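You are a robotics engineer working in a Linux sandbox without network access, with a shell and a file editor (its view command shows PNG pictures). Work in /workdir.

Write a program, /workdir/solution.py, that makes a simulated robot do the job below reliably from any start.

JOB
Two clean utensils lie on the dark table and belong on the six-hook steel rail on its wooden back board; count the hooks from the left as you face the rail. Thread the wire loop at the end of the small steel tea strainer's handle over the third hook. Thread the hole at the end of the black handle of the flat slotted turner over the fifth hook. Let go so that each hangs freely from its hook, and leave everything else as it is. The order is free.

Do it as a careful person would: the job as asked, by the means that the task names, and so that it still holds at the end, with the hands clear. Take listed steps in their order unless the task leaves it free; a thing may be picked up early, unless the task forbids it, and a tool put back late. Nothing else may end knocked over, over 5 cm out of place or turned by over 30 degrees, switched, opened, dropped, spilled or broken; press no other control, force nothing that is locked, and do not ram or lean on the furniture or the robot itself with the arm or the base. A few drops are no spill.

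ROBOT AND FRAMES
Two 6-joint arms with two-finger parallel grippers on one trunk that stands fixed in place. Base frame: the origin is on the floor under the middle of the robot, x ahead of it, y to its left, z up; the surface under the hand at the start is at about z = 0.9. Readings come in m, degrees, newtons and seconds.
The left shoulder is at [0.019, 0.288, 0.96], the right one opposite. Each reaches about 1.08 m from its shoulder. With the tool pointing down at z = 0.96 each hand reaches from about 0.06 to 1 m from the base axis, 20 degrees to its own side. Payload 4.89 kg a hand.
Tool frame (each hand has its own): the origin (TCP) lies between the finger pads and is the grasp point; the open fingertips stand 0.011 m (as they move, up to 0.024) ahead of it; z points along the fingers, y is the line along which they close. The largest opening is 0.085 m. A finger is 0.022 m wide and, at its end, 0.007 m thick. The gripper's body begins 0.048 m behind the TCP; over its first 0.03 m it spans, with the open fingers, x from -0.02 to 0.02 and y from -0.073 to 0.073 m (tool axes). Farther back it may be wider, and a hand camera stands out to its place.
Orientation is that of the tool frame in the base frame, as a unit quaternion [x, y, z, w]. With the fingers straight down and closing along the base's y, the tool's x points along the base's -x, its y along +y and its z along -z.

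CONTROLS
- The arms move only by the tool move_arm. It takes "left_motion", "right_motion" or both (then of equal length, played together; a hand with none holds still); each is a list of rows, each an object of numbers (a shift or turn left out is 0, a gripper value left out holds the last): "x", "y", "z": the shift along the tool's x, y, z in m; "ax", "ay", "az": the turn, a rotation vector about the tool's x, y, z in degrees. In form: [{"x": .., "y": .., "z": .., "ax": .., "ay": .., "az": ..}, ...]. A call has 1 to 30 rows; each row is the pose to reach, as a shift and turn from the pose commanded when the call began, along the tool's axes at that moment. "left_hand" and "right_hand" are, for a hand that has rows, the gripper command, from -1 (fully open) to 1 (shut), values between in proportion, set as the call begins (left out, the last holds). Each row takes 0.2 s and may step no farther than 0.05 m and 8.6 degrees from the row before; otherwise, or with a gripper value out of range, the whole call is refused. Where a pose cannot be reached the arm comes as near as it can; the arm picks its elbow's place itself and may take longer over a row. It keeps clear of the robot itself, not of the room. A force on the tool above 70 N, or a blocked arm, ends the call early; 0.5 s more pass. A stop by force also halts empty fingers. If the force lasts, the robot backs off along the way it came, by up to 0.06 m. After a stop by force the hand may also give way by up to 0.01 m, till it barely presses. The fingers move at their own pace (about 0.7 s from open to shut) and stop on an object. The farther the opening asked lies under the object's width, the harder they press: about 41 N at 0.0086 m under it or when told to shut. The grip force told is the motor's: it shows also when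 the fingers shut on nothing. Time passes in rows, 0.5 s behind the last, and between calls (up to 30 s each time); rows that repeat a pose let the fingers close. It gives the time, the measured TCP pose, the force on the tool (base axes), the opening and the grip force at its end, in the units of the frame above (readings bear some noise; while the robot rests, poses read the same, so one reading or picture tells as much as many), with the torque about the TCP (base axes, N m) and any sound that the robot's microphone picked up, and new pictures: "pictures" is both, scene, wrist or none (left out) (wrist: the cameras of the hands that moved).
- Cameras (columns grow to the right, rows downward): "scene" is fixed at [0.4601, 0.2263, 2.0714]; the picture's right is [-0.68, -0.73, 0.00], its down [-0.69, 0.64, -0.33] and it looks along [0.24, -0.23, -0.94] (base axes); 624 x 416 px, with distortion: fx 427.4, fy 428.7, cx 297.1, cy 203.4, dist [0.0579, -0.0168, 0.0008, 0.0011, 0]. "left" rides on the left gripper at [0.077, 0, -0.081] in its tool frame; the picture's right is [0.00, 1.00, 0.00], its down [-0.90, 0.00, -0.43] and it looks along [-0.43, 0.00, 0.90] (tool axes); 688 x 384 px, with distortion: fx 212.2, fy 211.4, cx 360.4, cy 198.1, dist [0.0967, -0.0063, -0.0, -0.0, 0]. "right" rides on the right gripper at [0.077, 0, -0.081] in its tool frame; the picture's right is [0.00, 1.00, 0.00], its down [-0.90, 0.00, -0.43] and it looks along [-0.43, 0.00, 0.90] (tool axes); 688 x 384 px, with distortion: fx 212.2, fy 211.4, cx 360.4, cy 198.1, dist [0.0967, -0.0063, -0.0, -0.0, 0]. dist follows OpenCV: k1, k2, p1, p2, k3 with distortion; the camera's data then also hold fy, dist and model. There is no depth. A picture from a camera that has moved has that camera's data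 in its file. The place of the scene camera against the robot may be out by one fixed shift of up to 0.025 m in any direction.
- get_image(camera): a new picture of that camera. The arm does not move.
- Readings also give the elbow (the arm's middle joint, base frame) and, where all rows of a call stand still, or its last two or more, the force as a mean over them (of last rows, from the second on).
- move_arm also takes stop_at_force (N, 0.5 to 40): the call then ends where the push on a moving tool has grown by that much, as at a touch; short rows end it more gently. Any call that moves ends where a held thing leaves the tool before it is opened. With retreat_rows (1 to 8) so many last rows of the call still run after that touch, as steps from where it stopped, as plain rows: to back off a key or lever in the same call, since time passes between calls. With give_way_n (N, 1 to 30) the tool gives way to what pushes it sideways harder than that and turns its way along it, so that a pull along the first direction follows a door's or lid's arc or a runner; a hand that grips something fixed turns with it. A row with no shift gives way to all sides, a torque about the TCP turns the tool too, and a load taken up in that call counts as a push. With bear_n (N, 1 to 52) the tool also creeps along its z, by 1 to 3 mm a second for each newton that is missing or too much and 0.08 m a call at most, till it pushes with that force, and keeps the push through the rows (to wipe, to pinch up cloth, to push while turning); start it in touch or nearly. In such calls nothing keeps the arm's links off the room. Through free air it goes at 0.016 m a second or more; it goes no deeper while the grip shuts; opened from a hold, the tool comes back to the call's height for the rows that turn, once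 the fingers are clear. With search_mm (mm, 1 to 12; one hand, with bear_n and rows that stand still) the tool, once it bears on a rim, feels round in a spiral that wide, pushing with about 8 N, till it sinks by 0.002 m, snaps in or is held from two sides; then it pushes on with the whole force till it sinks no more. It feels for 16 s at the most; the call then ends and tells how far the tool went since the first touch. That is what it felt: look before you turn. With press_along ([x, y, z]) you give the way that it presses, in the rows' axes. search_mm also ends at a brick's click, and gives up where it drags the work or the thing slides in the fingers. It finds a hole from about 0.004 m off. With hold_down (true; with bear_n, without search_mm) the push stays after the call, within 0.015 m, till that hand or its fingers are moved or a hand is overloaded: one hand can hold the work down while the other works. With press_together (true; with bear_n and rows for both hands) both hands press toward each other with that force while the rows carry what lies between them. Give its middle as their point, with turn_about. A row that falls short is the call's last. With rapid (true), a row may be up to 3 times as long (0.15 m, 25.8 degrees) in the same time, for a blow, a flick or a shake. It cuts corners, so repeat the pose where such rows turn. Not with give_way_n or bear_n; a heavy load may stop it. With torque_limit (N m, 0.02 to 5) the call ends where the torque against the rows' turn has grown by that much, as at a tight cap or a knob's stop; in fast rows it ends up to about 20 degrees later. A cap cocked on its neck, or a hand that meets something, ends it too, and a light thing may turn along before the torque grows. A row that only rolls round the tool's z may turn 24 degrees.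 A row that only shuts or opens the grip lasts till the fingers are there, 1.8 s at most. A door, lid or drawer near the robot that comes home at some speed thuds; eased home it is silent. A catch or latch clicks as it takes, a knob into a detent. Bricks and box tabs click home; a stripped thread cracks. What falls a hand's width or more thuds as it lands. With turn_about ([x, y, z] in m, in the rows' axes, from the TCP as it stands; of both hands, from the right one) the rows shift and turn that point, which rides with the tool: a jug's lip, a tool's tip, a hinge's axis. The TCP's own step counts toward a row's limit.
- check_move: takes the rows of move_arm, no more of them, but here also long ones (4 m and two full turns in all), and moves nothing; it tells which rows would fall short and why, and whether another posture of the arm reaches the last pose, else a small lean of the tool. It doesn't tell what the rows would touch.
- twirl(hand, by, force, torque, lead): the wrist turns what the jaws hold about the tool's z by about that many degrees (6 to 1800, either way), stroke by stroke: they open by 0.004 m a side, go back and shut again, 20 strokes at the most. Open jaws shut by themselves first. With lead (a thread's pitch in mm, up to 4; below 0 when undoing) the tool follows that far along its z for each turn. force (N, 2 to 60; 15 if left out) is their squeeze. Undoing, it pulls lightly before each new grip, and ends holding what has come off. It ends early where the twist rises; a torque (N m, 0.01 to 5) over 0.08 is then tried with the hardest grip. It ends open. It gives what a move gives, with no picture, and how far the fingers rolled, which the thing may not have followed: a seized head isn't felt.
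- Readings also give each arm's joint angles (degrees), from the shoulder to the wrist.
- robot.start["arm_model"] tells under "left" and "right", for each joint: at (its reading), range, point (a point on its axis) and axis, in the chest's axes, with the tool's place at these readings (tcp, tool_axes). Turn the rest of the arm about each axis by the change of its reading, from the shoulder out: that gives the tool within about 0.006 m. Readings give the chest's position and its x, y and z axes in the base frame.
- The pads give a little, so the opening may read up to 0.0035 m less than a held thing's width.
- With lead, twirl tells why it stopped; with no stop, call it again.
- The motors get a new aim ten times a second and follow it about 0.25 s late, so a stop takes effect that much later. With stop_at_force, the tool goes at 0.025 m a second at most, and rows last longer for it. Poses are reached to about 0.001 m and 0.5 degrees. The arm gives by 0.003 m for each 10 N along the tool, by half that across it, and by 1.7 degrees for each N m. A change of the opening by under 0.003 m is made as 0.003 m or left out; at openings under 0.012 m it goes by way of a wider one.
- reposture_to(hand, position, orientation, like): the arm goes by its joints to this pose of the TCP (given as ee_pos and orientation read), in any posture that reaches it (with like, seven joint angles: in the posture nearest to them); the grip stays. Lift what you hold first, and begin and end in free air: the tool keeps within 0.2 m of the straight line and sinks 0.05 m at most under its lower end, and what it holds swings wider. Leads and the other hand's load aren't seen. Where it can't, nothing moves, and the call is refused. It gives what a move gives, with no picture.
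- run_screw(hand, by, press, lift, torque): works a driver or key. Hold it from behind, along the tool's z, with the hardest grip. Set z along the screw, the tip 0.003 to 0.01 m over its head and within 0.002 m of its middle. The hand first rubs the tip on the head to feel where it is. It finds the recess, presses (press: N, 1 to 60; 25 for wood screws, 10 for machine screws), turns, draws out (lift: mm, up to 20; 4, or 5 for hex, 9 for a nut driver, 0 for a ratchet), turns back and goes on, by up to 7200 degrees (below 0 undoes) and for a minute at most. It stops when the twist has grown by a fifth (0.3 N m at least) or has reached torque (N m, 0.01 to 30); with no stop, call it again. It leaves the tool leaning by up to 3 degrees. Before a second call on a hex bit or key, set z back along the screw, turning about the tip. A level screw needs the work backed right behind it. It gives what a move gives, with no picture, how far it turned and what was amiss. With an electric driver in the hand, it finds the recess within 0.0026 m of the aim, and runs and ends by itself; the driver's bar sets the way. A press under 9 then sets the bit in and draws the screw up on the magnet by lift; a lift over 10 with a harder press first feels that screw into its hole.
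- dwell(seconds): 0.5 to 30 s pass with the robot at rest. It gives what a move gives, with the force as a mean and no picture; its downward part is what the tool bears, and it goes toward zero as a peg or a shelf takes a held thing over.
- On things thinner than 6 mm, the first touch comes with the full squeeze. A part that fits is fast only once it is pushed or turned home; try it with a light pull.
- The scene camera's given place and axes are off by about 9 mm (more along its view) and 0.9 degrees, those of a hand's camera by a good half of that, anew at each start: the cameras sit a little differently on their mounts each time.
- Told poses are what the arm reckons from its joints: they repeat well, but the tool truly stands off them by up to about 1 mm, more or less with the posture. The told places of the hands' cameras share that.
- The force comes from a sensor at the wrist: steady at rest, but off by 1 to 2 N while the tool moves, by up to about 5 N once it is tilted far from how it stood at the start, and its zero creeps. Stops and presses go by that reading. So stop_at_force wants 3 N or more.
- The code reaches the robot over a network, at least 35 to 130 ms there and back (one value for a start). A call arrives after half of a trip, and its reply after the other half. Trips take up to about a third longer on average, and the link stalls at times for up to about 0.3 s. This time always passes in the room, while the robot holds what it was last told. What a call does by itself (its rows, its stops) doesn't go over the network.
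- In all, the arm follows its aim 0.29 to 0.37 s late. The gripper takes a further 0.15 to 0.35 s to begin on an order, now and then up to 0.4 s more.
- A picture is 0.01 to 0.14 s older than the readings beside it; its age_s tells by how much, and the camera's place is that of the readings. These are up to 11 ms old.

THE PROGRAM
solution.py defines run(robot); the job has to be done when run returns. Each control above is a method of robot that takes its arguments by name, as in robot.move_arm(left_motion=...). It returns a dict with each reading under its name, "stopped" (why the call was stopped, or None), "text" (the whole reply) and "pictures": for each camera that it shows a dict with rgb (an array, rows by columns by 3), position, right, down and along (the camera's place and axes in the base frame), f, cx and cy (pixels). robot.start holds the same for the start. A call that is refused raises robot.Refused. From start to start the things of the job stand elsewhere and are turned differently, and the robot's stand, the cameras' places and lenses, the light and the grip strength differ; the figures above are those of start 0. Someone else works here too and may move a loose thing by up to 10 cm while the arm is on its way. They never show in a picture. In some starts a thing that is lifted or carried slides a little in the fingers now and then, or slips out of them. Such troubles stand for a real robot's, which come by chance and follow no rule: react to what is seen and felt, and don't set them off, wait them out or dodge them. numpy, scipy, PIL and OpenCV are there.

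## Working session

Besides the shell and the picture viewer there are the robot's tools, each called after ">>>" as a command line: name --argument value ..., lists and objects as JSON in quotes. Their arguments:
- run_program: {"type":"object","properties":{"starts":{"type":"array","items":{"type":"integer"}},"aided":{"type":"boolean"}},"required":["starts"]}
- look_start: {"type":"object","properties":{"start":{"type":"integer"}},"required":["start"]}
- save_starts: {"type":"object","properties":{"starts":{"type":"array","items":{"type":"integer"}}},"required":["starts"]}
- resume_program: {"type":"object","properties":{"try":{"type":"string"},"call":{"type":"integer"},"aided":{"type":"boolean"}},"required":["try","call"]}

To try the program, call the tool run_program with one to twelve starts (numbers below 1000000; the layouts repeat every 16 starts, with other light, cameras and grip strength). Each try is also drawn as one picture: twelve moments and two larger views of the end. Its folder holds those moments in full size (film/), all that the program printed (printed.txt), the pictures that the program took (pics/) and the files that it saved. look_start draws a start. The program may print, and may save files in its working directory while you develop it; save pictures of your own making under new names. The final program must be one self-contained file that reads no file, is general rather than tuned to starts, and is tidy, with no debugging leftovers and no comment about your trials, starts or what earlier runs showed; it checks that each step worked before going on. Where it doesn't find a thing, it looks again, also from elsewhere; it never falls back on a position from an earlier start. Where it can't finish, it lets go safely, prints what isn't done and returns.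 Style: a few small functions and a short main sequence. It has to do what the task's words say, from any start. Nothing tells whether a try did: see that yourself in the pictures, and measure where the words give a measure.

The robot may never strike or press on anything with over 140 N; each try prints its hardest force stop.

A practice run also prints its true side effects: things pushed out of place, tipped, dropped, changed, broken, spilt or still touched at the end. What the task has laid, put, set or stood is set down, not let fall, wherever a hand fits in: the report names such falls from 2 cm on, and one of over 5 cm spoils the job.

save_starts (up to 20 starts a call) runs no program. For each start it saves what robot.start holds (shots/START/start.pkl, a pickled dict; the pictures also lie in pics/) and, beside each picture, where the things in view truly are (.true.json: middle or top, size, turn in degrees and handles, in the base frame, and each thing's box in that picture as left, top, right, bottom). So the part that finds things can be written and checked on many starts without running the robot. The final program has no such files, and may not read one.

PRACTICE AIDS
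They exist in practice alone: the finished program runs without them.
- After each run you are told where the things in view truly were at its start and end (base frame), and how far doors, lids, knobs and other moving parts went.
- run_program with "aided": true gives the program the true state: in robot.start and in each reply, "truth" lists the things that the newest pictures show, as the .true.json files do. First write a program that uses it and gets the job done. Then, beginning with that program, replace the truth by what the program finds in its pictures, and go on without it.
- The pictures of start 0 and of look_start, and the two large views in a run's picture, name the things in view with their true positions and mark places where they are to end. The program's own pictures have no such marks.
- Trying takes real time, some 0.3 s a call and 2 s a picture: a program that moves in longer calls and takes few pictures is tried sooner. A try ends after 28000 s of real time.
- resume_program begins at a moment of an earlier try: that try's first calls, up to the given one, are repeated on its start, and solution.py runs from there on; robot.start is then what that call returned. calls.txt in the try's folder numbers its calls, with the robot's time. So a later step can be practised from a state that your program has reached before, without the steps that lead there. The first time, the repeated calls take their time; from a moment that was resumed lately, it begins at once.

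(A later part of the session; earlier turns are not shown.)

>>> run_program --starts '[1,2,6,7,8,12]' --aided true

```text
start 1: the program ran to its end; ended at 934 s after 718 calls; force stops 0; side effects: none; picture: runs/021_start1/film.png
truly, at the start (base frame, m): tea strainer middle [0.294, -0.087, 0.924], turned -148.0 degrees; third utensil rail hook top [0.81, 0.154, 1.365], turned -87.0 degrees; turner middle [0.374, 0.282, 0.91], turned -45.0 degrees; fifth utensil rail hook top [0.821, -0.046, 1.365], turned -87.0 degrees; vinegar bottle cap middle [0.381, -0.35, 1.043], turned -79.0 degrees; topping jar clasp middle [0.771, -0.18, 1.621], turned to 0.0 degrees (shut 0.0, open 100.0)
truly, at the end (base frame, m): tea strainer middle [0.799, 0.159, 1.274], turned -31.0 degrees; third utensil rail hook top [0.81, 0.154, 1.365], turned -87.0 degrees; turner middle [0.819, -0.046, 1.206], turned 0.0 degrees; fifth utensil rail hook top [0.821, -0.046, 1.365], turned -87.0 degrees; oil bottle cap middle [0.387, -0.46, 1.063], turned -85.0 degrees; tomato middle [0.713, 0.146, 0.926]; tomato middle [0.707, 0.239, 0.926]; tomato middle [0.719, 0.046, 0.926]; bread roll middle [0.595, 0.392, 0.923]; slotted spoon middle [0.805, 0.254, 1.207], turned 176.0 degrees; vinegar bottle cap middle [0.381, -0.35, 1.043], turned -79.0 degrees; oil bottle middle [0.387, -0.46, 0.984], turned -85.0 degrees; whisk middle [0.801, 0.347, 1.222], turned 95.0 degrees; bread roll middle [0.721, 0.399, 0.923]; dressing jar lid middle [0.362, -0.222, 0.984], turned -97.0 degrees; dressing mixer head middle [0.686, -0.604, 1.22], slid to 0.0 (shut 0.0, open 0.128)
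truly, parts that move: topping jar clasp turns from 0 (shut) to 100 (open) degrees: 0 at the start, 0 to 0 on the way, 0 at the end; dressing mixer head slides from 0 (shut) to 128 (open) mm: 0 at the start, 0 to 0 on the way, 0 at the end; topping jar clasp turns from 0 (shut) to 100 (open) degrees: 0 at the start, 0 to 0 on the way, 0 at the end; topping jar clasp turns from 0 (shut) to 100 (open) degrees: 0 at the start, 0 to 0 on the way, 0 at the end; topping jar clasp turns from 0 (shut) to 100 (open) degrees: 0 at the start, 0 to 0 on the way, 0 at the end; topping jar lid turns from 0 (shut) to 125 (open) degrees: -0 at the start, -0 to -0 on the way, -0 at the end; topping jar lid turns from 0 (shut) to 125 (open) degrees: -0 at the start, -0 to -0 on the way, -0 at the end; topping jar lid turns from 0 (shut) to 125 (open) degrees: -0 at the start, -0 to -0 on the way, -0 at the end
 the slotted turner: it slipped out of the fingers.
spot [-0.8 1. -3.9 -3.2 0.1 -0.1] 0.9
spot [ 0.5 1.2 1.7 1.2 -0.9 0.1] 1.06
touch 12.6 25.6 [-1.4 -3.3 -0.8]
width 8.9 [-1.2 -3.2 -1.5]
! 617.5 [-81.3 -0.1 115.4] [ 0. 0. -0.] [ 10.1 1.4 0. 108.3 76.3 100.6 -15.9] [-1.6 -3.2 -1.6] 0.0 stopped in row 5 (left hand): the held thing left the tool; the commanded pose is now the measured one
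Setback with the slotted turner: it slipped out of the fingers.
spot [-0.9 1.5 -3.5 -2.8 0.1 -0.3] 0.9
spot [ 0.5 1.3 1.6 0.6 -0.7 -0.2] 1.05
touch 12.08 25.4 [-2. -2.7 -0.5]
width 8.9 [-1.6 -2.5 -1.4]
! 659.4 [-4.6 -0.5 -2.9] [-3.3 -0.2 4.6] [ 4.2 -18.7 0. 118.5 125.3 65.5 139.2] [1.1 1.1 1.2] 0.0 stopped in row 28 (left hand): the held thing left the tool; the commanded pose is now the measured one
Setback with the slotted turner: it slipped out of the fingers.
spot [ 2.2 -1.5 3.7 1.4 -1.5 -0.1] 1.14
spot [ 0.1 0.3 1.1 -0.1 -0.6 -0.1] 1.02
touch 12.64 25.4 [0.4 0.3 1.2]
width 8.9 [0.4 0.5 0.5]
! 704.4 [-53.7 -20. -19.5] [-9.3 -9.3 -1.6] [ 27.6 -5.8 0. 114.8 171.7 95.2 168.9] [3.9 4.4 2.7] 0.0 stopped in row 9 (left hand): the held thing left the tool; the commanded pose is now the measured one
Setback with the slotted turner: it slipped out of the fingers.
spot [ 2.3 -1. 1.8 1.1 -0.9 0.2] 0.6
spot [ 0.1 2. 0.4 0.9 -0.5 0.2] 1.03
touch 13.25 25.3 [1.7 1.6 1.9]
width 8.9 [1.6 1.6 1.2]
hook [-0.4 0.8 -1.4] 0.91
eye [ 5.3 0.7 -0.6] 1.24 slid [ 1.9 0.4 -4.3 2.2]
not threaded [[-2.1 0. 9.8 12. -0. 0.4 0.6] [-1.5 -0. 7.2 12. 0.1 0.2 0.6] [-0.8 -0. 3.7 12. -0.2 0.8 1.8] [-0.6 0.1 3. 12. 0.4 0.9 1.4] [-0.4 0.1 2.3 12. 0.5 0.5 2. ] [-0.3 0.1 1.8 12. -0.1 0.1 1.5] [-0.1 0.1 0.8 12. -0.2 0.4 1.9] [ 0.1 0.1 0.2 12. -0. 0.3 1.9] [ 0.2 0.1 -0.3 12. 0. 0. 1. ] [ 0.4 0.1 -1.4 12. 0.1 0.6 1.8] [ 0.5 0.1 -2.1 12. -0.1 0.6 1.7] [ 0.7 0.2 -2.9 12. -0.4 -0.1 0.7] [ 1.1 0.2 -4.9 12. -0.2 0.5 2.1] [ 1.2 0.2 -5.5 12. -0.7 0.1 2. ] [ 1.4 0.2 -6. 12. -0.7 -0.1 1.9]] pull [ 0. -0. 0.]
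hook [-0.7 0.9 -1.4] 0.91
eye [ 4.3 0.4 -1. ] 1.25 slid [-1.9 0.1 11.8 -5.1]
not threaded [[-2.1 0. 9.8 12. -0.6 -0.3 0.4] [-1.3 0. 6.3 12. -0.2 0.2 0.9] [-1. 0. 4.7 12. -0.4 -0.4 1.9] [-0.9 0. 4.2 12. -0.3 0.4 1.7] [-0.8 0. 3.4 12. -0.1 0. 2. ]] pull [0.1 0.1 0.3]
hook [-0.4 0.9 -1.4] 0.81
eye [-0.9 -0. 3. ] 1.13 slid [-5.6 -0.2 5.7 -2.5]
threaded 39 steps, entry from [-2.1 0. 9.8] to [ 1.4 0. -6.7] maxF [0.4 0.6 1.1]; end [ 15.2 -0.8 -20.1] maxF [7. 1. 1.4] pull [-0.7 -0.1 -0.4]
hangs [ 2.3 1. 7.5 -2.1 -1. 0. ] 0.95

start 2: the program ran to its end; ended at 418 s after 274 calls; force stops 0; side effects: none; picture: runs/021_start2/film.png
truly, at the start (base frame, m): tea strainer middle [0.41, -0.094, 0.924], turned 148.0 degrees; third utensil rail hook top [0.889, 0.128, 1.365], turned -90.0 degrees; turner middle [0.471, 0.294, 0.91], turned 108.0 degrees; fifth utensil rail hook top [0.889, -0.072, 1.365], turned -90.0 degrees
truly, at the end (base frame, m): tea strainer middle [0.874, 0.128, 1.274], turned -7.0 degrees; third utensil rail hook top [0.889, 0.128, 1.365], turned -90.0 degrees; turner middle [0.892, -0.072, 1.206], turned 14.0 degrees; fifth utensil rail hook top [0.889, -0.072, 1.365], turned -90.0 degrees; oil bottle cap middle [0.435, -0.464, 1.063], turned -88.0 degrees; vinegar bottle cap middle [0.434, -0.354, 1.043], turned -82.0 degrees; bread roll middle [0.685, 0.377, 0.923]; tomato middle [0.791, 0.125, 0.926]; tomato middle [0.79, 0.219, 0.926]; tomato middle [0.792, 0.025, 0.926]; oil bottle middle [0.435, -0.464, 0.984], turned -88.0 degrees; dressing jar lid middle [0.424, -0.224, 0.984], turned -99.0 degrees; slotted spoon middle [0.889, 0.228, 1.207], turned 173.0 degrees; dressing jar middle [0.424, -0.224,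 0.944], turned -99.0 degrees; napkins drawer middle [0.495, 0.132, 0.705], slid to -0.0 (shut 0.0, open 0.334); vinegar bottle middle [0.434, -0.354, 0.974], turned -82.0 degrees
truly, parts that move: topping jar clasp turns from 0 (shut) to 100 (open) degrees: 0 at the start, 0 to 0 on the way, 0 at the end; topping jar clasp turns from 0 (shut) to 100 (open) degrees: 0 at the start, 0 to 0 on the way, 0 at the end; topping jar clasp turns from 0 (shut) to 100 (open) degrees: 0 at the start, 0 to 0 on the way, 0 at the end; topping jar lid turns from 0 (shut) to 125 (open) degrees: -0 at the start, -0 to -0 on the way, -0 at the end; topping jar lid turns from 0 (shut) to 125 (open) degrees: -0 at the start, -0 to -0 on the way, -0 at the end; topping jar lid turns from 0 (shut) to 125 (open) degrees: -0 at the start, -0 to -0 on the way, -0 at the end; topping jar clasp turns from 0 (shut) to 100 (open) degrees: 0 at the start, 0 to 0 on the way, 0 at the end; topping jar clasp turns from 0 (shut) to 100 (open) degrees: 0 at the start, 0 to 0 on the way, 0 at the end
pads [-1.4 3.7 -6.1] 1.33
rail [-1.2 -1.3 1. 0. 0. 0.2] 0.67 [ 7 65 27 67 57 71 80 -2]
spot [ 2.6 0.5 -0.7 0.6 -0.6 0.2] 0.87
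spot [ -1.6 0.8 -1.2 -179.6 -0.5 2.1] 1.05
spot [-1.7 0.9 -1.3 -0.2 1.4 0.3] 1.07
spot [ -1.7 0.6 -1.6 -179.5 -0.4 2.1] 1.07
spot [-201.7 355.6 -55.1 161.8 -62.8 17.7] 0.47
spot [ 2.4 0.3 -0.8 -1.6 -1.6 1. ] 0.5
spot [-202.4 340. -45.7 16.9 6.9 -42. ] 0.35
spot [ 0.7 2.3 1.7 -0.3 -1.2 0.6] 0.74
spot [-1.5 0.8 -1.2 0.4 1.4 0.2] 1.05
touch 3.59 24.4 [ 1. -1. 0.]
width 17.7 [ 0.4 -0.5 0.2]
hook [-1.9 0.6 -1.2] 0.98
eye [-1.3 -1.6 1.7] 0.97 slid [ 0.1 0.2 0.4 -0.1]
not threaded [[-5.7 0. 8.2 35. 0.6 -0.2 1.2] [-5.4 -0. 7.7 35. 0.2 0.1 1.4] [-5. -0. 7.2 35. -0.1 0.3 1.9] [-4.8 -0. 6.9 35. -0.1 0.1 1.9] [-4.6 0. 6.5 35. -0.1 0.1 1.5]] pull [-0. 0. -0.]
hook [-1.9 0.5 -0.9] 0.97
eye [-2.2 -0.1 2.1] 0.95 slid [-0.5 -0.1 0.6 -0.4]
threaded 60 steps, entry from [-5.7 0. 8.2] to [-0.9 1. -6.7] maxF [4.4 1.6 3.2]; end [ 4.2 0.5 -16.4] maxF [5.6 2. 9.1] pull [-6. -0.3 -3.5]
hangs [-1.8 1.2 10.7 -1.8 2.5 0.7] 1.09
spot [ 0.9 -0.7 6.2 1.9 -1.6 0.2] 0.94
spot [-1.3 1.1 1.4 -0. -0.5 0.5] 1.35
touch 12.28 25.7 [ 1.1 0.2 -0.5]
width 0.0 [ 1. 0.3 -1.8]
Setback with the slotted turner: the fingers missed it.
spot [ 2.2 1.4 3.3 1.2 -1.2 0.3] 1.3
spot [-0.1 0.8 1. -0.1 -0.3 0.3] 1.35
touch 12.43 25.5 [ 0.5 0.9 -1.1]
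width 8.7 [ 0.5 0.8 -0.3]
hook [-1.9 1. -0.8] 0.98
eye [-1.6 0.3 4. ] 1.34 slid [-0.9 0.5 0.6 -0.2]
threaded 32 steps, entry from [-2.1 0. 9.8] to [ 1.2 -0.2 -5.9] maxF [1. 1. 0.9]; end [ 12.5 -0.4 -19.1] maxF [2.7 1. 2.5] pull [-0.3 0.2 -0.2]
hangs [ 1.5 -0.9 8.5 -1.1 -1.9 -0.3] 1.02

start 6: the program ran to its end; ended at 695 s after 411 calls; force stops 0; side effects: none; picture: runs/021_start6/film.png
truly, at the start (base frame, m): tea strainer middle [0.473, 0.079, 0.924], turned -117.0 degrees; third utensil rail hook top [0.864, 0.141, 1.365], turned -90.0 degrees; turner middle [0.634, 0.097, 0.91], turned 85.0 degrees; fifth utensil rail hook top [0.865, -0.059, 1.365], turned -90.0 degrees; vinegar bottle cap middle [0.409, -0.339, 1.043], turned -82.0 degrees
truly, at the end (base frame, m): tea strainer middle [0.856, 0.142, 1.274], turned -14.0 degrees; third utensil rail hook top [0.864, 0.141, 1.365], turned -90.0 degrees; turner middle [0.901, -0.013, 1.063], turned 174.0 degrees; fifth utensil rail hook top [0.865, -0.059, 1.365], turned -90.0 degrees; dressing jar lid middle [0.399, -0.209, 0.984], turned -99.0 degrees; dressing jar middle [0.399, -0.209, 0.944], turned -99.0 degrees; oil bottle cap middle [0.409, -0.449, 1.063], turned -88.0 degrees; vinegar bottle cap middle [0.409, -0.339, 1.043], turned -82.0 degrees; vinegar bottle middle [0.409, -0.339, 0.974], turned -82.0 degrees; tomato middle [0.767, 0.039, 0.926]; beet dressing pump knob middle [0.839, -0.169, 1.157], slid to -0.0 (shut 0.0, open 0.04); beet dressing pump middle [0.739, -0.169, 1.003], turned -90.0 degrees; tomato middle [0.767, 0.139, 0.926]; oil bottle middle [0.409, -0.449, 0.984], turned -88.0 degrees; dressing mixer head middle [0.699, -0.609, 1.22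], slid to 0.0 (shut 0.0, open 0.128); mixing cup middle [0.409, -0.609, 0.953], turned 90.0 degrees
truly, parts that move: dressing mixer head slides from 0 (shut) to 128 (open) mm: 0 at the start, 0 to 0 on the way, 0 at the end; topping jar clasp turns from 0 (shut) to 100 (open) degrees: 0 at the start, 0 to 0 on the way, 0 at the end; topping jar clasp turns from 0 (shut) to 100 (open) degrees: 0 at the start, 0 to 0 on the way, 0 at the end; topping jar lid turns from 0 (shut) to 125 (open) degrees: -0 at the start, -0 to -0 on the way, -0 at the end; topping jar clasp turns from 0 (shut) to 100 (open) degrees: 0 at the start, 0 to 0 on the way, 0 at the end; topping jar clasp turns from 0 (shut) to 100 (open) degrees: 0 at the start, 0 to 0 on the way, 0 at the end; topping jar clasp turns from 0 (shut) to 100 (open) degrees: 0 at the start, 0 to 0 on the way, 0 at the end; beet dressing pump knob slides from 0 (shut) to 40 (open) mm: -0 at the start, -0 to -0 on the way, -0 at the end
pot [-0.6 -1. 1.1 3.4 -0.6 -0.4] 0.97
spot [-0.1 -1.5 0.4 1.2 -0.4 -0.4] 1.08
touch 13.76 25.8 [-0.3 -1.6 0.6]
width 8.8 [-0.6 -1.9 -0.1]
hook [-2.3 -0.5 -1.3] 1.02
eye [ 2.4 -1. -0.9] 1.18 slid [-8.3 -1.1 6. -2.6]
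! 336.6 [-26.4 -15.7 159.3] [-2.2 0.1 3.3] [ 30.1 47.5 0. 67.5 217.4 115. 167.6] [ 8.9 0.1 -3.7] 0.0 stopped in row 1 (left hand): the held thing left the tool; the commanded pose is now the measured one
Setback with the slotted turner: it slipped out of the fingers.
spot [-403.6 37.1 627.3 -59.1 63.1 -73.7] 0.23
spot [-402.9 -327.2 642.1 74.3 -71.7 -70.4] 0.37
spot [-319.3 -256.1 43.4 1.3 80.9 13.8] 0.22
spot [-352.5 510.5 213.2 137.7 5.6 -108.4] 0.31
spot [-420.9 -138.6 646. -52.5 66.7 -72.1] 0.31
spot [-318.1 -253.8 43.7 -1.3 81.8 13.6] 0.2
spot [-353.7 -160.5 283.8 73.3 62.8 78.1] 0.3
Setback with the slotted turner: it was not found on the table.
spot [-401.7 36.9 626.6 -57.7 62.3 -74.9] 0.25
spot [-399.3 -324.6 641.4 -57.5 62.4 -72.8] 0.31
spot [-321.6 -257.8 44.2 -0.9 80.4 16. ] 0.23
spot [-385.8 479.2 483.3 -110. -2.5 -135.7] 0.25
spot [-420.7 -145.9 645.2 -55. 65.8 -67.8] 0.29
spot [-322.8 -262.2 40.8 136.5 17.1 -110.5] 0.19
spot [-357.2 -161. 282.3 71.6 61.6 79.2] 0.27
Setback with the slotted turner: it was not found on the table.
spot [-405.7 36.2 627.1 -58.4 62.7 -73.8] 0.23
spot [-401.8 -326.3 642.1 75.9 -71.9 -68.9] 0.38
spot [-353.8 -132.5 286.6 67.2 62.4 81.7] 0.22
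spot [-354.7 513.1 209.6 140. 1.5 -106.1] 0.32
spot [-411.7 -138.8 656.1 80. -71. -67.1] 0.33
spot [-312.4 46.3 -29.3 -64.3 65. -69.5] 0.21
spot [-352.3 -162.4 285.2 72.6 60.6 78.8] 0.28
Setback with the slotted turner: it was not found on the table.
spot [-404.6 73.8 631.3 -60.3 62.1 -71.1] 0.24
spot [-403.2 -327.3 642.1 76.5 -72.5 -68.4] 0.37
spot [-316.7 -253.8 44.3 0.9 77.9 16.9] 0.24
spot [-350.9 508.8 215. 137.6 5.1 -110.6] 0.28
spot [-415.9 -136. 671.7 74.9 -75.7 -69.4] 0.24
spot [-318.6 -254.2 44.9 1.4 79.9 14.4] 0.21
spot [-351.7 -159.2 285.8 72. 61. 78.9] 0.28
Setback with the slotted turner: it was not found on the table.
spot [-397.9 40.6 626. -58.1 62. -73.9] 0.21
spot [-402.7 -327.8 642. 75.1 -71. -69.4] 0.36
spot [-319.8 -256.9 42.7 0.9 78.5 16.2] 0.23
spot [-358.4 515.5 208.1 136.8 4.7 -116.7] 0.33
spot [-412.9 -138. 644.1 -53.6 67.7 -70.8] 0.32
spot [-319.3 -254.6 44.8 -0.3 80.5 14.7] 0.19
spot [-355. -140.2 285.7 64.9 59.1 82. ] 0.29
Setback with the slotted turner: it was not found on the table.
Not done: the slotted turner does not hang on hook 5.

start 7: the program ran to its end; ended at 5 s after 1 calls; force stops 0; side effects: pressed on dress with the arm or base; picture: runs/021_start7/film.png
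truly, at the start (base frame, m): tea strainer middle [0.444, 0.114, 0.924], turned 77.0 degrees; third utensil rail hook top [0.869, 0.035, 1.365], turned -96.0 degrees; turner middle [0.568, 0.089, 0.91], turned 84.0 degrees; fifth utensil rail hook top [0.847, -0.164, 1.365], turned -96.0 degrees
truly, at the end (base frame, m): tea strainer middle [0.444, 0.114, 0.924], turned 77.0 degrees; third utensil rail hook top [0.869, 0.035, 1.365], turned -96.0 degrees; turner middle [0.568, 0.089, 0.91], turned 84.0 degrees; fifth utensil rail hook top [0.847, -0.164, 1.365], turned -96.0 degrees; oil bottle cap middle [0.35, -0.5, 1.063], turned -95.0 degrees; vinegar bottle cap middle [0.362, -0.391, 1.043], turned -89.0 degrees; oil bottle middle [0.35, -0.5, 0.984], turned -95.0 degrees; dressing mixer head middle [0.621, -0.692, 1.22], slid to 0.0 (shut 0.0, open 0.128); vinegar bottle middle [0.362, -0.391, 0.974], turned -89.0 degrees; dressing jar lid middle [0.377, -0.265, 0.984], turned -105.0 degrees
truly, parts that move: dressing mixer head slides from 0 (shut) to 128 (open) mm: 0 at the start, 0 to 0 on the way, 0 at the end
! 5.4 [-0.2 23.2 -7. ] [-0.1 -0.5 -0.1] [-46.3 -26.3 0. 75.3 49.3 89.6 -46.4] [ 0.3 -0.3 -0.2] 85.1 stopped in row 15 (right hand): the arm was blocked (upper arm on something outside); the commanded pose is now the measured one
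Stopped: stopped in row 15 (right hand): the arm was blocked (upper arm on something outside); the commanded pose is now the measured one.
Not done: the tea strainer does not hang on hook 3.
Not done: the slotted turner does not hang on hook 5.

start 8: the program ran to its end; ended at 4 s after 1 calls; force stops 0; side effects: none; picture: runs/021_start8/film.png
truly, at the start (base frame, m): tea strainer middle [0.411, 0.165, 0.924], turned 67.0 degrees; third utensil rail hook top [0.851, 0.046, 1.365], turned -93.0 degrees; turner middle [0.533, 0.058, 0.91], turned 84.0 degrees; fifth utensil rail hook top [0.84, -0.154, 1.365], turned -93.0 degrees; topping jar middle [0.832, -0.112, 1.581], turned -93.0 degrees; topping jar middle [0.822, -0.285, 1.581], turned -93.0 degrees; flax rusk middle [0.835, -0.109, 1.566], turned -40.0 degrees; flax rusk middle [0.833, -0.112, 1.583], turned -162.0 degrees
truly, at the end (base frame, m): tea strainer middle [0.411, 0.165, 0.924], turned 67.0 degrees; third utensil rail hook top [0.851, 0.046, 1.365], turned -93.0 degrees; turner middle [0.533, 0.058, 0.91], turned 84.0 degrees; fifth utensil rail hook top [0.84, -0.154, 1.365], turned -93.0 degrees; oil bottle cap middle [0.365, -0.52, 1.063], turned -91.0 degrees; vinegar bottle cap middle [0.371, -0.41, 1.043], turned -85.0 degrees; oil bottle middle [0.365, -0.52, 0.984], turned -91.0 degrees; vinegar bottle middle [0.371, -0.41, 0.974], turned -85.0 degrees; dressing mixer head middle [0.647, -0.695, 1.22], slid to 0.0 (shut 0.0, open 0.128); dressing jar lid middle [0.369, -0.281, 0.984], turned -102.0 degrees
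truly, parts that move: dressing mixer head slides from 0 (shut) to 128 (open) mm: 0 at the start, 0 to 0 on the way, 0 at the end
! 3.9 [-2.5 5.2 -1.9] [-0.3 -0.2 -0. ] [-49.4 -25.8 0. 76. 50. 89.6 -49.5] [ 0.1 0.2 -0.1] 85.1 stopped in row 15 (right hand): the arm was blocked; the commanded pose is now the measured one
Stopped: stopped in row 15 (right hand): the arm was blocked; the commanded pose is now the measured one.
Not done: the tea strainer does not hang on hook 3.
Not done: the slotted turner does not hang on hook 5.

start 12: the program ran to its end; ended at 654 s after 378 calls; force stops 0; side effects: none; picture: runs/021_start12/film.png
truly, at the start (base frame, m): tea strainer middle [0.387, 0.264, 0.924], turned 138.0 degrees; third utensil rail hook top [0.797, 0.253, 1.365], turned -83.0 degrees; turner middle [0.541, 0.221, 0.91], turned -82.0 degrees; fifth utensil rail hook top [0.821, 0.055, 1.365], turned -83.0 degrees; vinegar bottle cap middle [0.402, -0.279, 1.043], turned -75.0 degrees; oil bottle cap middle [0.415, -0.388, 1.063], turned -81.0 degrees; vinegar bottle middle [0.402, -0.279, 0.974], turned -75.0 degrees; oil bottle middle [0.415, -0.388, 0.984], turned -81.0 degrees; dressing jar lid middle [0.376, -0.151, 0.984], turned -92.0 degrees; dressing mixer head middle [0.723, -0.511, 1.22], slid to 0.0 (shut 0.0, open 0.128); vinaigrette pump knob middle [0.831, -0.246, 1.157], slid to -0.0 (shut 0.0, open 0.04); dressing mixer spindle middle [0.708, -0.513, 1.085], turned to 0.0 degrees (shut 0.0, open 360.0); dressing jar middle [0.376, -0.151, 0.944], turned -92.0 degrees; beet dressing pump knob middle [0.808, -0.058, 1.157], slid to -0.0 (shut 0.0, open 0.04); vinaigrette pump middle [0.732, -0.258, 1.003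], turned -83.0 degrees; mixing cup middle [0.435, -0.547, 0.953], turned 97.0 degrees
truly, at the end (base frame, m): tea strainer middle [0.792, 0.258, 1.273], turned -28.0 degrees; third utensil rail hook top [0.797, 0.253, 1.365], turned -83.0 degrees; turner middle [0.545, 0.224, 0.91], turned -79.0 degrees; fifth utensil rail hook top [0.821, 0.055, 1.365], turned -83.0 degrees; tomato middle [0.7, 0.239, 0.926]; tomato middle [0.688, 0.332, 0.926]; slotted spoon middle [0.785, 0.352, 1.207], turned 180.0 degrees; tomato middle [0.713, 0.139, 0.926]; bread roll middle [0.566, 0.477, 0.923]; oil bottle cap middle [0.415, -0.388, 1.063], turned -81.0 degrees; whisk middle [0.774, 0.445, 1.222], turned 99.0 degrees; bread roll middle [0.691, 0.492, 0.923]; vinegar bottle cap middle [0.402, -0.279, 1.043], turned -75.0 degrees; beet dressing pump knob middle [0.808, -0.058, 1.157], slid to -0.0 (shut 0.0, open 0.04); oil bottle middle [0.415, -0.388, 0.984], turned -81.0 degrees; beet dressing pump middle [0.709, -0.07, 1.003], turned -83.0 degrees
truly, parts that move: dressing mixer head slides from 0 (shut) to 128 (open) mm: 0 at the start, 0 to 0 on the way, 0 at the end; vinaigrette pump knob slides from 0 (shut) to 40 (open) mm: -0 at the start, -0 to -0 on the way, -0 at the end; dressing mixer spindle turns from 0 (shut) to 360 (open) degrees: 0 at the start, 0 to 0 on the way, 0 at the end; beet dressing pump knob slides from 0 (shut) to 40 (open) mm: -0 at the start, -0 to -0 on the way, -0 at the end; topping jar clasp turns from 0 (shut) to 100 (open) degrees: 0 at the start, 0 to 0 on the way, 0 at the end; topping jar clasp turns from 0 (shut) to 100 (open) degrees: 0 at the start, 0 to 0 on the way, 0 at the end; topping jar lid turns from 0 (shut)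 to 125 (open) degrees: -0 at the start, -0 to -0 on the way, -0 at the end; topping jar clasp turns from 0 (shut) to 100 (open) degrees: 0 at the start, 0 to 0 on the way, 0 at the end
the fingers.
spot [-471.7 -173.9 149.2 97.5 52.9 116.4] 0.43
spot [-418.7 -654.9 -168.6 -18.2 91.6 -24.7] 0.46
spot [-486.8 -180.7 148.8 96. 44.9 120.9] 0.36
spot [-463.9 -185.3 151.9 84.3 33.9 129.8] 0.33
spot [-466.1 -176.1 145.8 -18.3 -86.3 34.8] 0.44
spot [-456. 19.4 100.5 78.3 49.5 110.7] 0.44
spot [-459.5 -181.6 154.3 -18.6 -82.9 29.2] 0.41
Setback with the tea strainer: it was not found on the table.
spot [-470.5 -174.5 149.1 100.5 52. 115.5] 0.43
spot [-418.5 -655. -168.4 -18.6 91.7 -24.3] 0.46
spot [-478.3 -181.8 148.7 97.8 44.2 118.8] 0.36
spot [-461.4 -185.6 151.9 85.2 32. 128.5] 0.32
spot [-465.9 -176.3 146.3 -16.5 -85.1 35.6] 0.43
spot [-461.3 19.4 94.6 73.9 52.4 112.2] 0.42
spot [-457.6 -183.5 153.6 -18.1 -82.4 29.3] 0.42
Setback with the tea strainer: it was not found on the table.
spot [-472.2 -173.7 148.5 -21.2 -91.4 38.7] 0.44
spot [-418.5 -655.3 -168.8 -18.3 91.6 -24.6] 0.46
spot [-487.5 -180.7 148.7 96.7 47.3 121.1] 0.37
spot [-463.3 -185.5 152.1 84.6 34.3 129.8] 0.33
spot [-468.4 -175.1 144.4 -17.9 -86.4 35.6] 0.44
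spot [-461.3 19.7 94.9 74.4 52.2 112.1] 0.43
spot [-459.6 -181.8 154.1 -16.7 -82.1 31.1] 0.41
Setback with the tea strainer: it was not found on the table.
spot [ 0.3 0.5 0.9 -0. -0.6 -0. ] 0.63
spot [-0.3 0.3 2.9 -0.2 -1.2 0.2] 1.03
touch 12.5 25.5 [0.8 0.2 1.3]
width 9.0 [1.2 0.3 1.6]
! 576.9 [-65.6 -0.5 94. ] [-0.2 -0. 0.1] [ 19.3 15.2 0. 91.7 88. 119.9 -55.5] [1.6 0.3 0.5] 0.0 stopped in row 6 (left hand): the held thing left the tool; the commanded pose is now the measured one
Setback with the slotted turner: it slipped out of the fingers.
spot [ 0.4 2.3 1.3 -0.3 -0.6 0.6] 0.63
spot [-0.2 1.3 3.3 0.3 -1.3 0.7] 1.02
touch 12.45 25.8 [1.3 0.7 1.8]
width 9.0 [1. 0.3 0.8]
! 613.1 [-78.9 -0.8 112.4] [-0.2 -0.2 0. ] [ 19.2 16.3 0. 93.8 91.3 119.8 -55.1] [1.3 0.7 0.4] 0.0 stopped in row 5 (left hand): the held thing left the tool; the commanded pose is now the measured one
Setback with the slotted turner: it slipped out of the fingers.
spot [ 0.9 2. 0.6 -0.1 -0.4 0.2] 0.62
spot [ 0.1 1.7 2.8 -0.2 -1.1 0.5] 1.02
touch 12.5 25.6 [2. 0.3 1.2]
width 9.0 [1.9 0.4 0.6]
! 649.9 [-55.3 -0.2 79.2] [-0.1 -0.2 -0. ] [ 19. 15. 0. 89.1 84.6 119.6 -54.6] [1.3 1.1 0.7] 0.0 stopped in row 7 (left hand): the held thing left the tool; the commanded pose is now the measured one
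Setback with the slotted turner: it slipped out of the fingers.
Not done: the tea strainer does not hang on hook 3.
Not done: the slotted turner does not hang on hook 5.
```

```bash
cd /workdir; for k in 1 6 12; do echo "== $k"; grep -v "^spot" runs/021_start$k/printed.txt | grep -v "^Setback.*slipped" | sed 's/ (left hand): the held thing left the tool; the commanded pose is now the measured one/ LEFT/' | cut -c1-420 | awk '!/not found/'; done
```

```text
== 1
pads [ 4.6 -3.5 -0.7] 1.2
rail [-0.1 -3.2 0.2 0. 0. -0.5] 0.68 [ 0 60 37 73 65 82 76 -1]
touch 4.71 24.3 [0.7 1. 1.5]
width 0.0 [0.7 0.8 1.5]
Setback with the tea strainer: the fingers missed it.
touch 4.31 24.1 [1.2 1. 1.5]
width 17.5 [0.8 0.8 0.4]
hook [-1.4 0.4 0. ] 0.93
eye [-1.4 -1. 2.1] 1.05 slid [-0.4 0.1 7.5 -6.6]
not threaded [[ -5.7 0. 8.2 35. -0.6 -0.2 0.8] [ -5.2 -0. 7.4 35. -0.6 -0.3 1. ] [ -4.7 -0. 6.6 35. -0.4 -0.6 0.8] [ -4.1 -0. 5.9 35. -0.3 -0.8 0.9] [ -3.5 -0. 5. 35. -0.5 -0.6 0.8] [ -3. -0. 4.2 35. -0.4 -0.6 0.9] [ -2.4 -0. 3.4 35. -0.7 -0.6 0.9] [ -1.9 -0. 2.6 35. -0.7 -0.4 0.9] [ -1.3 -0. 1.8 35. -0.6 -0.3 1.3] [ -0.8 -0. 1.1 35. -0.3 -0.6 1. ] [ -0.4 -0. 0.4 35. -1.9 -1.5 1.9] [ -0.3 -0.1 -0.2 35. -1.2 -0.5 1.7]
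hook [-1.1 0.4 -0.5] 0.9
eye [ 0.4 -0.3 -4.1] 1.03 slid [-4.2 0.1 -3.3 4. ]
not threaded [[-5.7 0. 8.2 35. 0.1 0.2 1.2] [-5.3 0. 7.6 35. 0.1 0.2 1.2] [-4.9 0. 6.9 35. 0.2 0.4 0.7] [-3.5 -0. 4.9 35. -0.1 0.6 0.6] [-2.5 -0. 3.6 35. -0.3 0.4 0.7] [-1.9 -0. 2.7 35. -0.2 0.2 1. ] [-1.4 -0. 2. 35. -0.2 0.2 1. ] [-0.9 -0. 1.2 35. -0.2 0.3 1.1] [-0.4 -0. 0.5 35. -0.1 0.6 0.8] [ 0.2 -0. -0.3 35. -0.2 0.3 0.7] [ 0.8 -0. -1.2 35. -0.2 0.4 0.7] [ 1.8 -0. -2.5 35. -0.2 -0. 0.8] [ 2.3 -0. -3.3 35. -0.1 0.
hook [-1. 0.4 -0.4] 0.92
eye [-0.7 -1.3 0. ] 1.01 slid [-1.6 -0.1 4.3 -3.8]
not threaded [[ -5.7 0. 8.2 35. -0.3 -0.5 0.9] [ -5.2 -0. 7.4 35. -0. -0.6 1. ] [ -4.6 -0. 6.6 35. -0. -0.5 1.2] [ -4.2 -0. 6. 35. -0.3 -0.3 0.9] [ -3.7 -0. 5.3 35. -0. -0.3 1. ] [ -3.2 -0. 4.6 35. -0.2 -0.6 1.1] [ -2.7 -0. 3.8 35. -1.2 -0.2 1.1] [ -2.2 0. 3.1 35. -0.1 -0.6 0.9] [ -2.4 -0.1 2.3 35. -4.3 -0.6 2.9] [ -2.7 0.1 1.6 35. -0.2 -0.4 0.7] [ -2.5 0.3 0.3 35. -0.2 -0.6 0.9] [ -2. 0.3 -0.5 35. -1.1 -1.5 2.8] [ -
hook [-1.3 0.5 -0. ] 0.89
eye [-0.8 0.7 -1.5] 0.98 slid [-3.6 0.1 0.5 -0.4]
threaded 60 steps, entry from [-5.7 0. 8.2] to [ 4.7 -0.1 -6.8] maxF [0.4 1. 1.3]; end [-8.9 2.4 -8.6] maxF [ 4.7 3.4 12.8] pull [-1.4 -1. 1.3]
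hangs [ -4.4 0.7 4.2 -31.5 1.1 -3.4] 0.89
touch 13.66 25.3 [-0.8 -2.2 -0.7]
width 8.9 [-0.8 -1.8 -1.3]
! 550.2 [-119.7 0.5 -83.4] [-82.5 -0.3 117.6] [ 6.7 0.3 0. 88.2 53.9 94.7 -6.2] [-2.4 -3. -1.6] 0.0 stopped in row 6 LEFT
touch 13.44 25.6 [-2.2 -3.2 -0.6]
width 8.9 [-1.6 -2.8 -1.6]
! 584.0 [-32.3 -0.6 46.8] [-0. -0.1 -0. ] [ 10. -0.9 0. 98. 63.9 100.8 -15.7] [-1.8 -2.7 -2.2] 0.0 stopped in row 9 LEFT
touch 12.6 25.6 [-1.4 -3.3 -0.8]
width 8.9 [-1.2 -3.2 -1.5]
! 617.5 [-81.3 -0.1 115.4] [ 0. 0. -0.] [ 10.1 1.4 0. 108.3 76.3 100.6 -15.9] [-1.6 -3.2 -1.6] 0.0 stopped in row 5 LEFT
touch 12.08 25.4 [-2. -2.7 -0.5]
width 8.9 [-1.6 -2.5 -1.4]
! 659.4 [-4.6 -0.5 -2.9] [-3.3 -0.2 4.6] [ 4.2 -18.7 0. 118.5 125.3 65.5 139.2] [1.1 1.1 1.2] 0.0 stopped in row 28 LEFT
touch 12.64 25.4 [0.4 0.3 1.2]
width 8.9 [0.4 0.5 0.5]
! 704.4 [-53.7 -20. -19.5] [-9.3 -9.3 -1.6] [ 27.6 -5.8 0. 114.8 171.7 95.2 168.9] [3.9 4.4 2.7] 0.0 stopped in row 9 LEFT
touch 13.25 25.3 [1.7 1.6 1.9]
width 8.9 [1.6 1.6 1.2]
hook [-0.4 0.8 -1.4] 0.91
eye [ 5.3 0.7 -0.6] 1.24 slid [ 1.9 0.4 -4.3 2.2]
not threaded [[-2.1 0. 9.8 12. -0. 0.4 0.6] [-1.5 -0. 7.2 12. 0.1 0.2 0.6] [-0.8 -0. 3.7 12. -0.2 0.8 1.8] [-0.6 0.1 3. 12. 0.4 0.9 1.4] [-0.4 0.1 2.3 12. 0.5 0.5 2. ] [-0.3 0.1 1.8 12. -0.1 0.1 1.5] [-0.1 0.1 0.8 12. -0.2 0.4 1.9] [ 0.1 0.1 0.2 12. -0. 0.3 1.9] [ 0.2 0.1 -0.3 12. 0. 0. 1. ] [ 0.4 0.1 -1.4 12. 0.1 0.6 1.8] [ 0.5 0.1 -2.1 12. -0.1 0.6 1.7] [ 0.7 0.2 -2.9 12. -0.4 -0.1 0.7] [ 1.1 0.2 -4.9 12. -0.2 0.5 
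hook [-0.7 0.9 -1.4] 0.91
eye [ 4.3 0.4 -1. ] 1.25 slid [-1.9 0.1 11.8 -5.1]
not threaded [[-2.1 0. 9.8 12. -0.6 -0.3 0.4] [-1.3 0. 6.3 12. -0.2 0.2 0.9] [-1. 0. 4.7 12. -0.4 -0.4 1.9] [-0.9 0. 4.2 12. -0.3 0.4 1.7] [-0.8 0. 3.4 12. -0.1 0. 2. ]] pull [0.1 0.1 0.3]
hook [-0.4 0.9 -1.4] 0.81
eye [-0.9 -0. 3. ] 1.13 slid [-5.6 -0.2 5.7 -2.5]
threaded 39 steps, entry from [-2.1 0. 9.8] to [ 1.4 0. -6.7] maxF [0.4 0.6 1.1]; end [ 15.2 -0.8 -20.1] maxF [7. 1. 1.4] pull [-0.7 -0.1 -0.4]
hangs [ 2.3 1. 7.5 -2.1 -1. 0. ] 0.95
== 6
pads [-13. -1.4 8.1] 1.23
rail [ 0.8 0.4 -0. 0. 0. -0.1] 0.6 [ 2 48 18 61 52 69 72 -2]
touch 4.92 24.1 [0. 0.9 1.1]
width 17.6 [0.3 0.8 0.1]
! 66.4 [-17.7 -0.8 105. ] [-0.2 0. -0. ] [ 27.8 6.4 0. 100. 106.3 99.9 -89.7] [ 0.4 1.1 -0.4] 0.0 stopped in row 7 LEFT
touch 4.95 24.2 [0.1 0.8 0.8]
width 17.6 [-0.6 1.3 3.5]
! 108.0 [ 1.6 -10. 1. ] [-33.3 -6.9 84.7] [ 22.2 11.3 0. 75.6 71.4 97.1 -24.3] [-0.5 1.2 0.9] 0.0 stopped in row 14 LEFT
touch 1.96 24.1 [-0.3 0.9 1.5]
width 17.6 [-0.1 0.3 1.7]
hook [-0.4 -0.2 -1.5] 0.97
eye [ 1. 0.2 -4.1] 1.01 slid [ 1.5 -0.7 -6.3 9.2]
threaded 41 steps, entry from [-5.7 0. 8.2] to [ 4.2 0.2 -6.9] maxF [1.8 0.6 2.2]; end [ -1.5 2.1 -12.1] maxF [ 3.9 2.4 22.5] pull [-8.7 0.5 1.8]
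hangs [-2.2 1.2 -2.5 -2.5 4.4 0. ] 0.93
touch 13.76 25.8 [-0.3 -1.6 0.6]
width 8.8 [-0.6 -1.9 -0.1]
hook [-2.3 -0.5 -1.3] 1.02
eye [ 2.4 -1. -0.9] 1.18 slid [-8.3 -1.1 6. -2.6]
! 336.6 [-26.4 -15.7 159.3] [-2.2 0.1 3.3] [ 30.1 47.5 0. 67.5 217.4 115. 167.6] [ 8.9 0.1 -3.7] 0.0 stopped in row 1 LEFT
Not done: the slotted turner does not hang on hook 5.
== 12
pads [ 2.4 -5.2 -1.5] 1.24
rail [-1.9 -0.3 -1.1 0. 0. 0.2] 0.63 [-1 45 35 74 79 69 70 -4]
touch 3.62 24.1 [ 0.5 -1.1 0. ]
width 17.5 [ 0.1 -0.9 2. ]
! 59.0 [-21. 0.5 117.5] [0.1 0.1 0. ] [ 1.4 -22.7 0. 128.5 113.8 83.7 141. ] [ 0.5 -0.4 -1. ] 0.0 stopped in row 6 LEFT
touch 3.75 24.3 [ 0.9 -0.6 1.2]
width 17.5 [ 1. -1.2 1.3]
hook [-1.7 1.2 0.8] 0.97
eye [ 0.4 1.2 -2.3] 0.96 slid [-8. 0.8 -1. 1.7]
not threaded [[ -5.7 0. 8.2 35. -0.1 0. 0.3] [ -4.3 0. 6.2 35. -0.8 -0.1 0.3] [ -3.4 0. 4.8 35. -0.1 0.3 0.5] [ -2. 0. 2.8 35. 0. 0.3 0.4] [ -0.6 0. 0.9 35. -0.3 0.2 0.9] [ -0.1 0. 0. 35. -0.1 0.3 0.4] [ 1.3 0. -1.9 35. -0.3 0.9 0. ] [ 2. 0.1 -2.8 35. -0. 0.9 0.7] [ 2.6 0.1 -3.6 35. -0.3 0.5 0.5] [ 3.9 0.1 -5.6 35. -1.1 0.6 1.1] [ 4.3 0.2 -6.4 35. -2. -0.3 2. ] [ 4.1 0.4 -7. 35. -1.3 -0.5 2.4] [ 4.7 0.4 -8. 35. -2.2 
! 172.0 [-0.2 -0. 3.8] [ 0.4 0.5 -0.5] [ 3.4 -5.2 0. 93.7 149.5 91.3 169. ] [ 3.5 -1. -2.8] 0.0 stopped in row 3 LEFT
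touch 12.5 25.7 [1.6 0.7 1.7]
width 9.0 [0.9 0.9 0.7]
! 278.3 [-73.5 -0.2 104.1] [-0.1 -0.1 0.1] [ 19.7 15.3 0. 93.7 90.9 120.4 -56.5] [1.6 0. 0.5] 0.0 stopped in row 5 LEFT
touch 11.65 25.7 [1.3 0.1 0.7]
width 9.0 [1.4 0.2 0. ]
! 316.8 [-0.5 -0.2 0.8] [-0.1 -0.2 -0. ] [ 19.4 12.6 0. 78.2 71.9 120.3 -55.9] [1.4 0.3 0.1] 0.0 stopped in row 12 LEFT
touch 13.69 25.4 [ 1.3 -0.2 1.8]
width 9.0 [ 1.4 -0.1 0.5]
! 351.5 [-80.5 -0.3 115.4] [-0.1 -0.1 -0. ] [ 19.5 16.4 0. 94.2 91.6 120.1 -55. ] [ 1.9 -0.3 0.4] 0.0 stopped in row 5 LEFT
touch 12.5 25.5 [0.8 0.2 1.3]
width 9.0 [1.2 0.3 1.6]
! 576.9 [-65.6 -0.5 94. ] [-0.2 -0. 0.1] [ 19.3 15.2 0. 91.7 88. 119.9 -55.5] [1.6 0.3 0.5] 0.0 stopped in row 6 LEFT
touch 12.45 25.8 [1.3 0.7 1.8]
width 9.0 [1. 0.3 0.8]
! 613.1 [-78.9 -0.8 112.4] [-0.2 -0.2 0. ] [ 19.2 16.3 0. 93.8 91.3 119.8 -55.1] [1.3 0.7 0.4] 0.0 stopped in row 5 LEFT
touch 12.5 25.6 [2. 0.3 1.2]
width 9.0 [1.9 0.4 0.6]
! 649.9 [-55.3 -0.2 79.2] [-0.1 -0.2 -0. ] [ 19. 15. 0. 89.1 84.6 119.6 -54.6] [1.3 1.1 0.7] 0.0 stopped in row 7 LEFT
Not done: the tea strainer does not hang on hook 3.
Not done: the slotted turner does not hang on hook 5.
```

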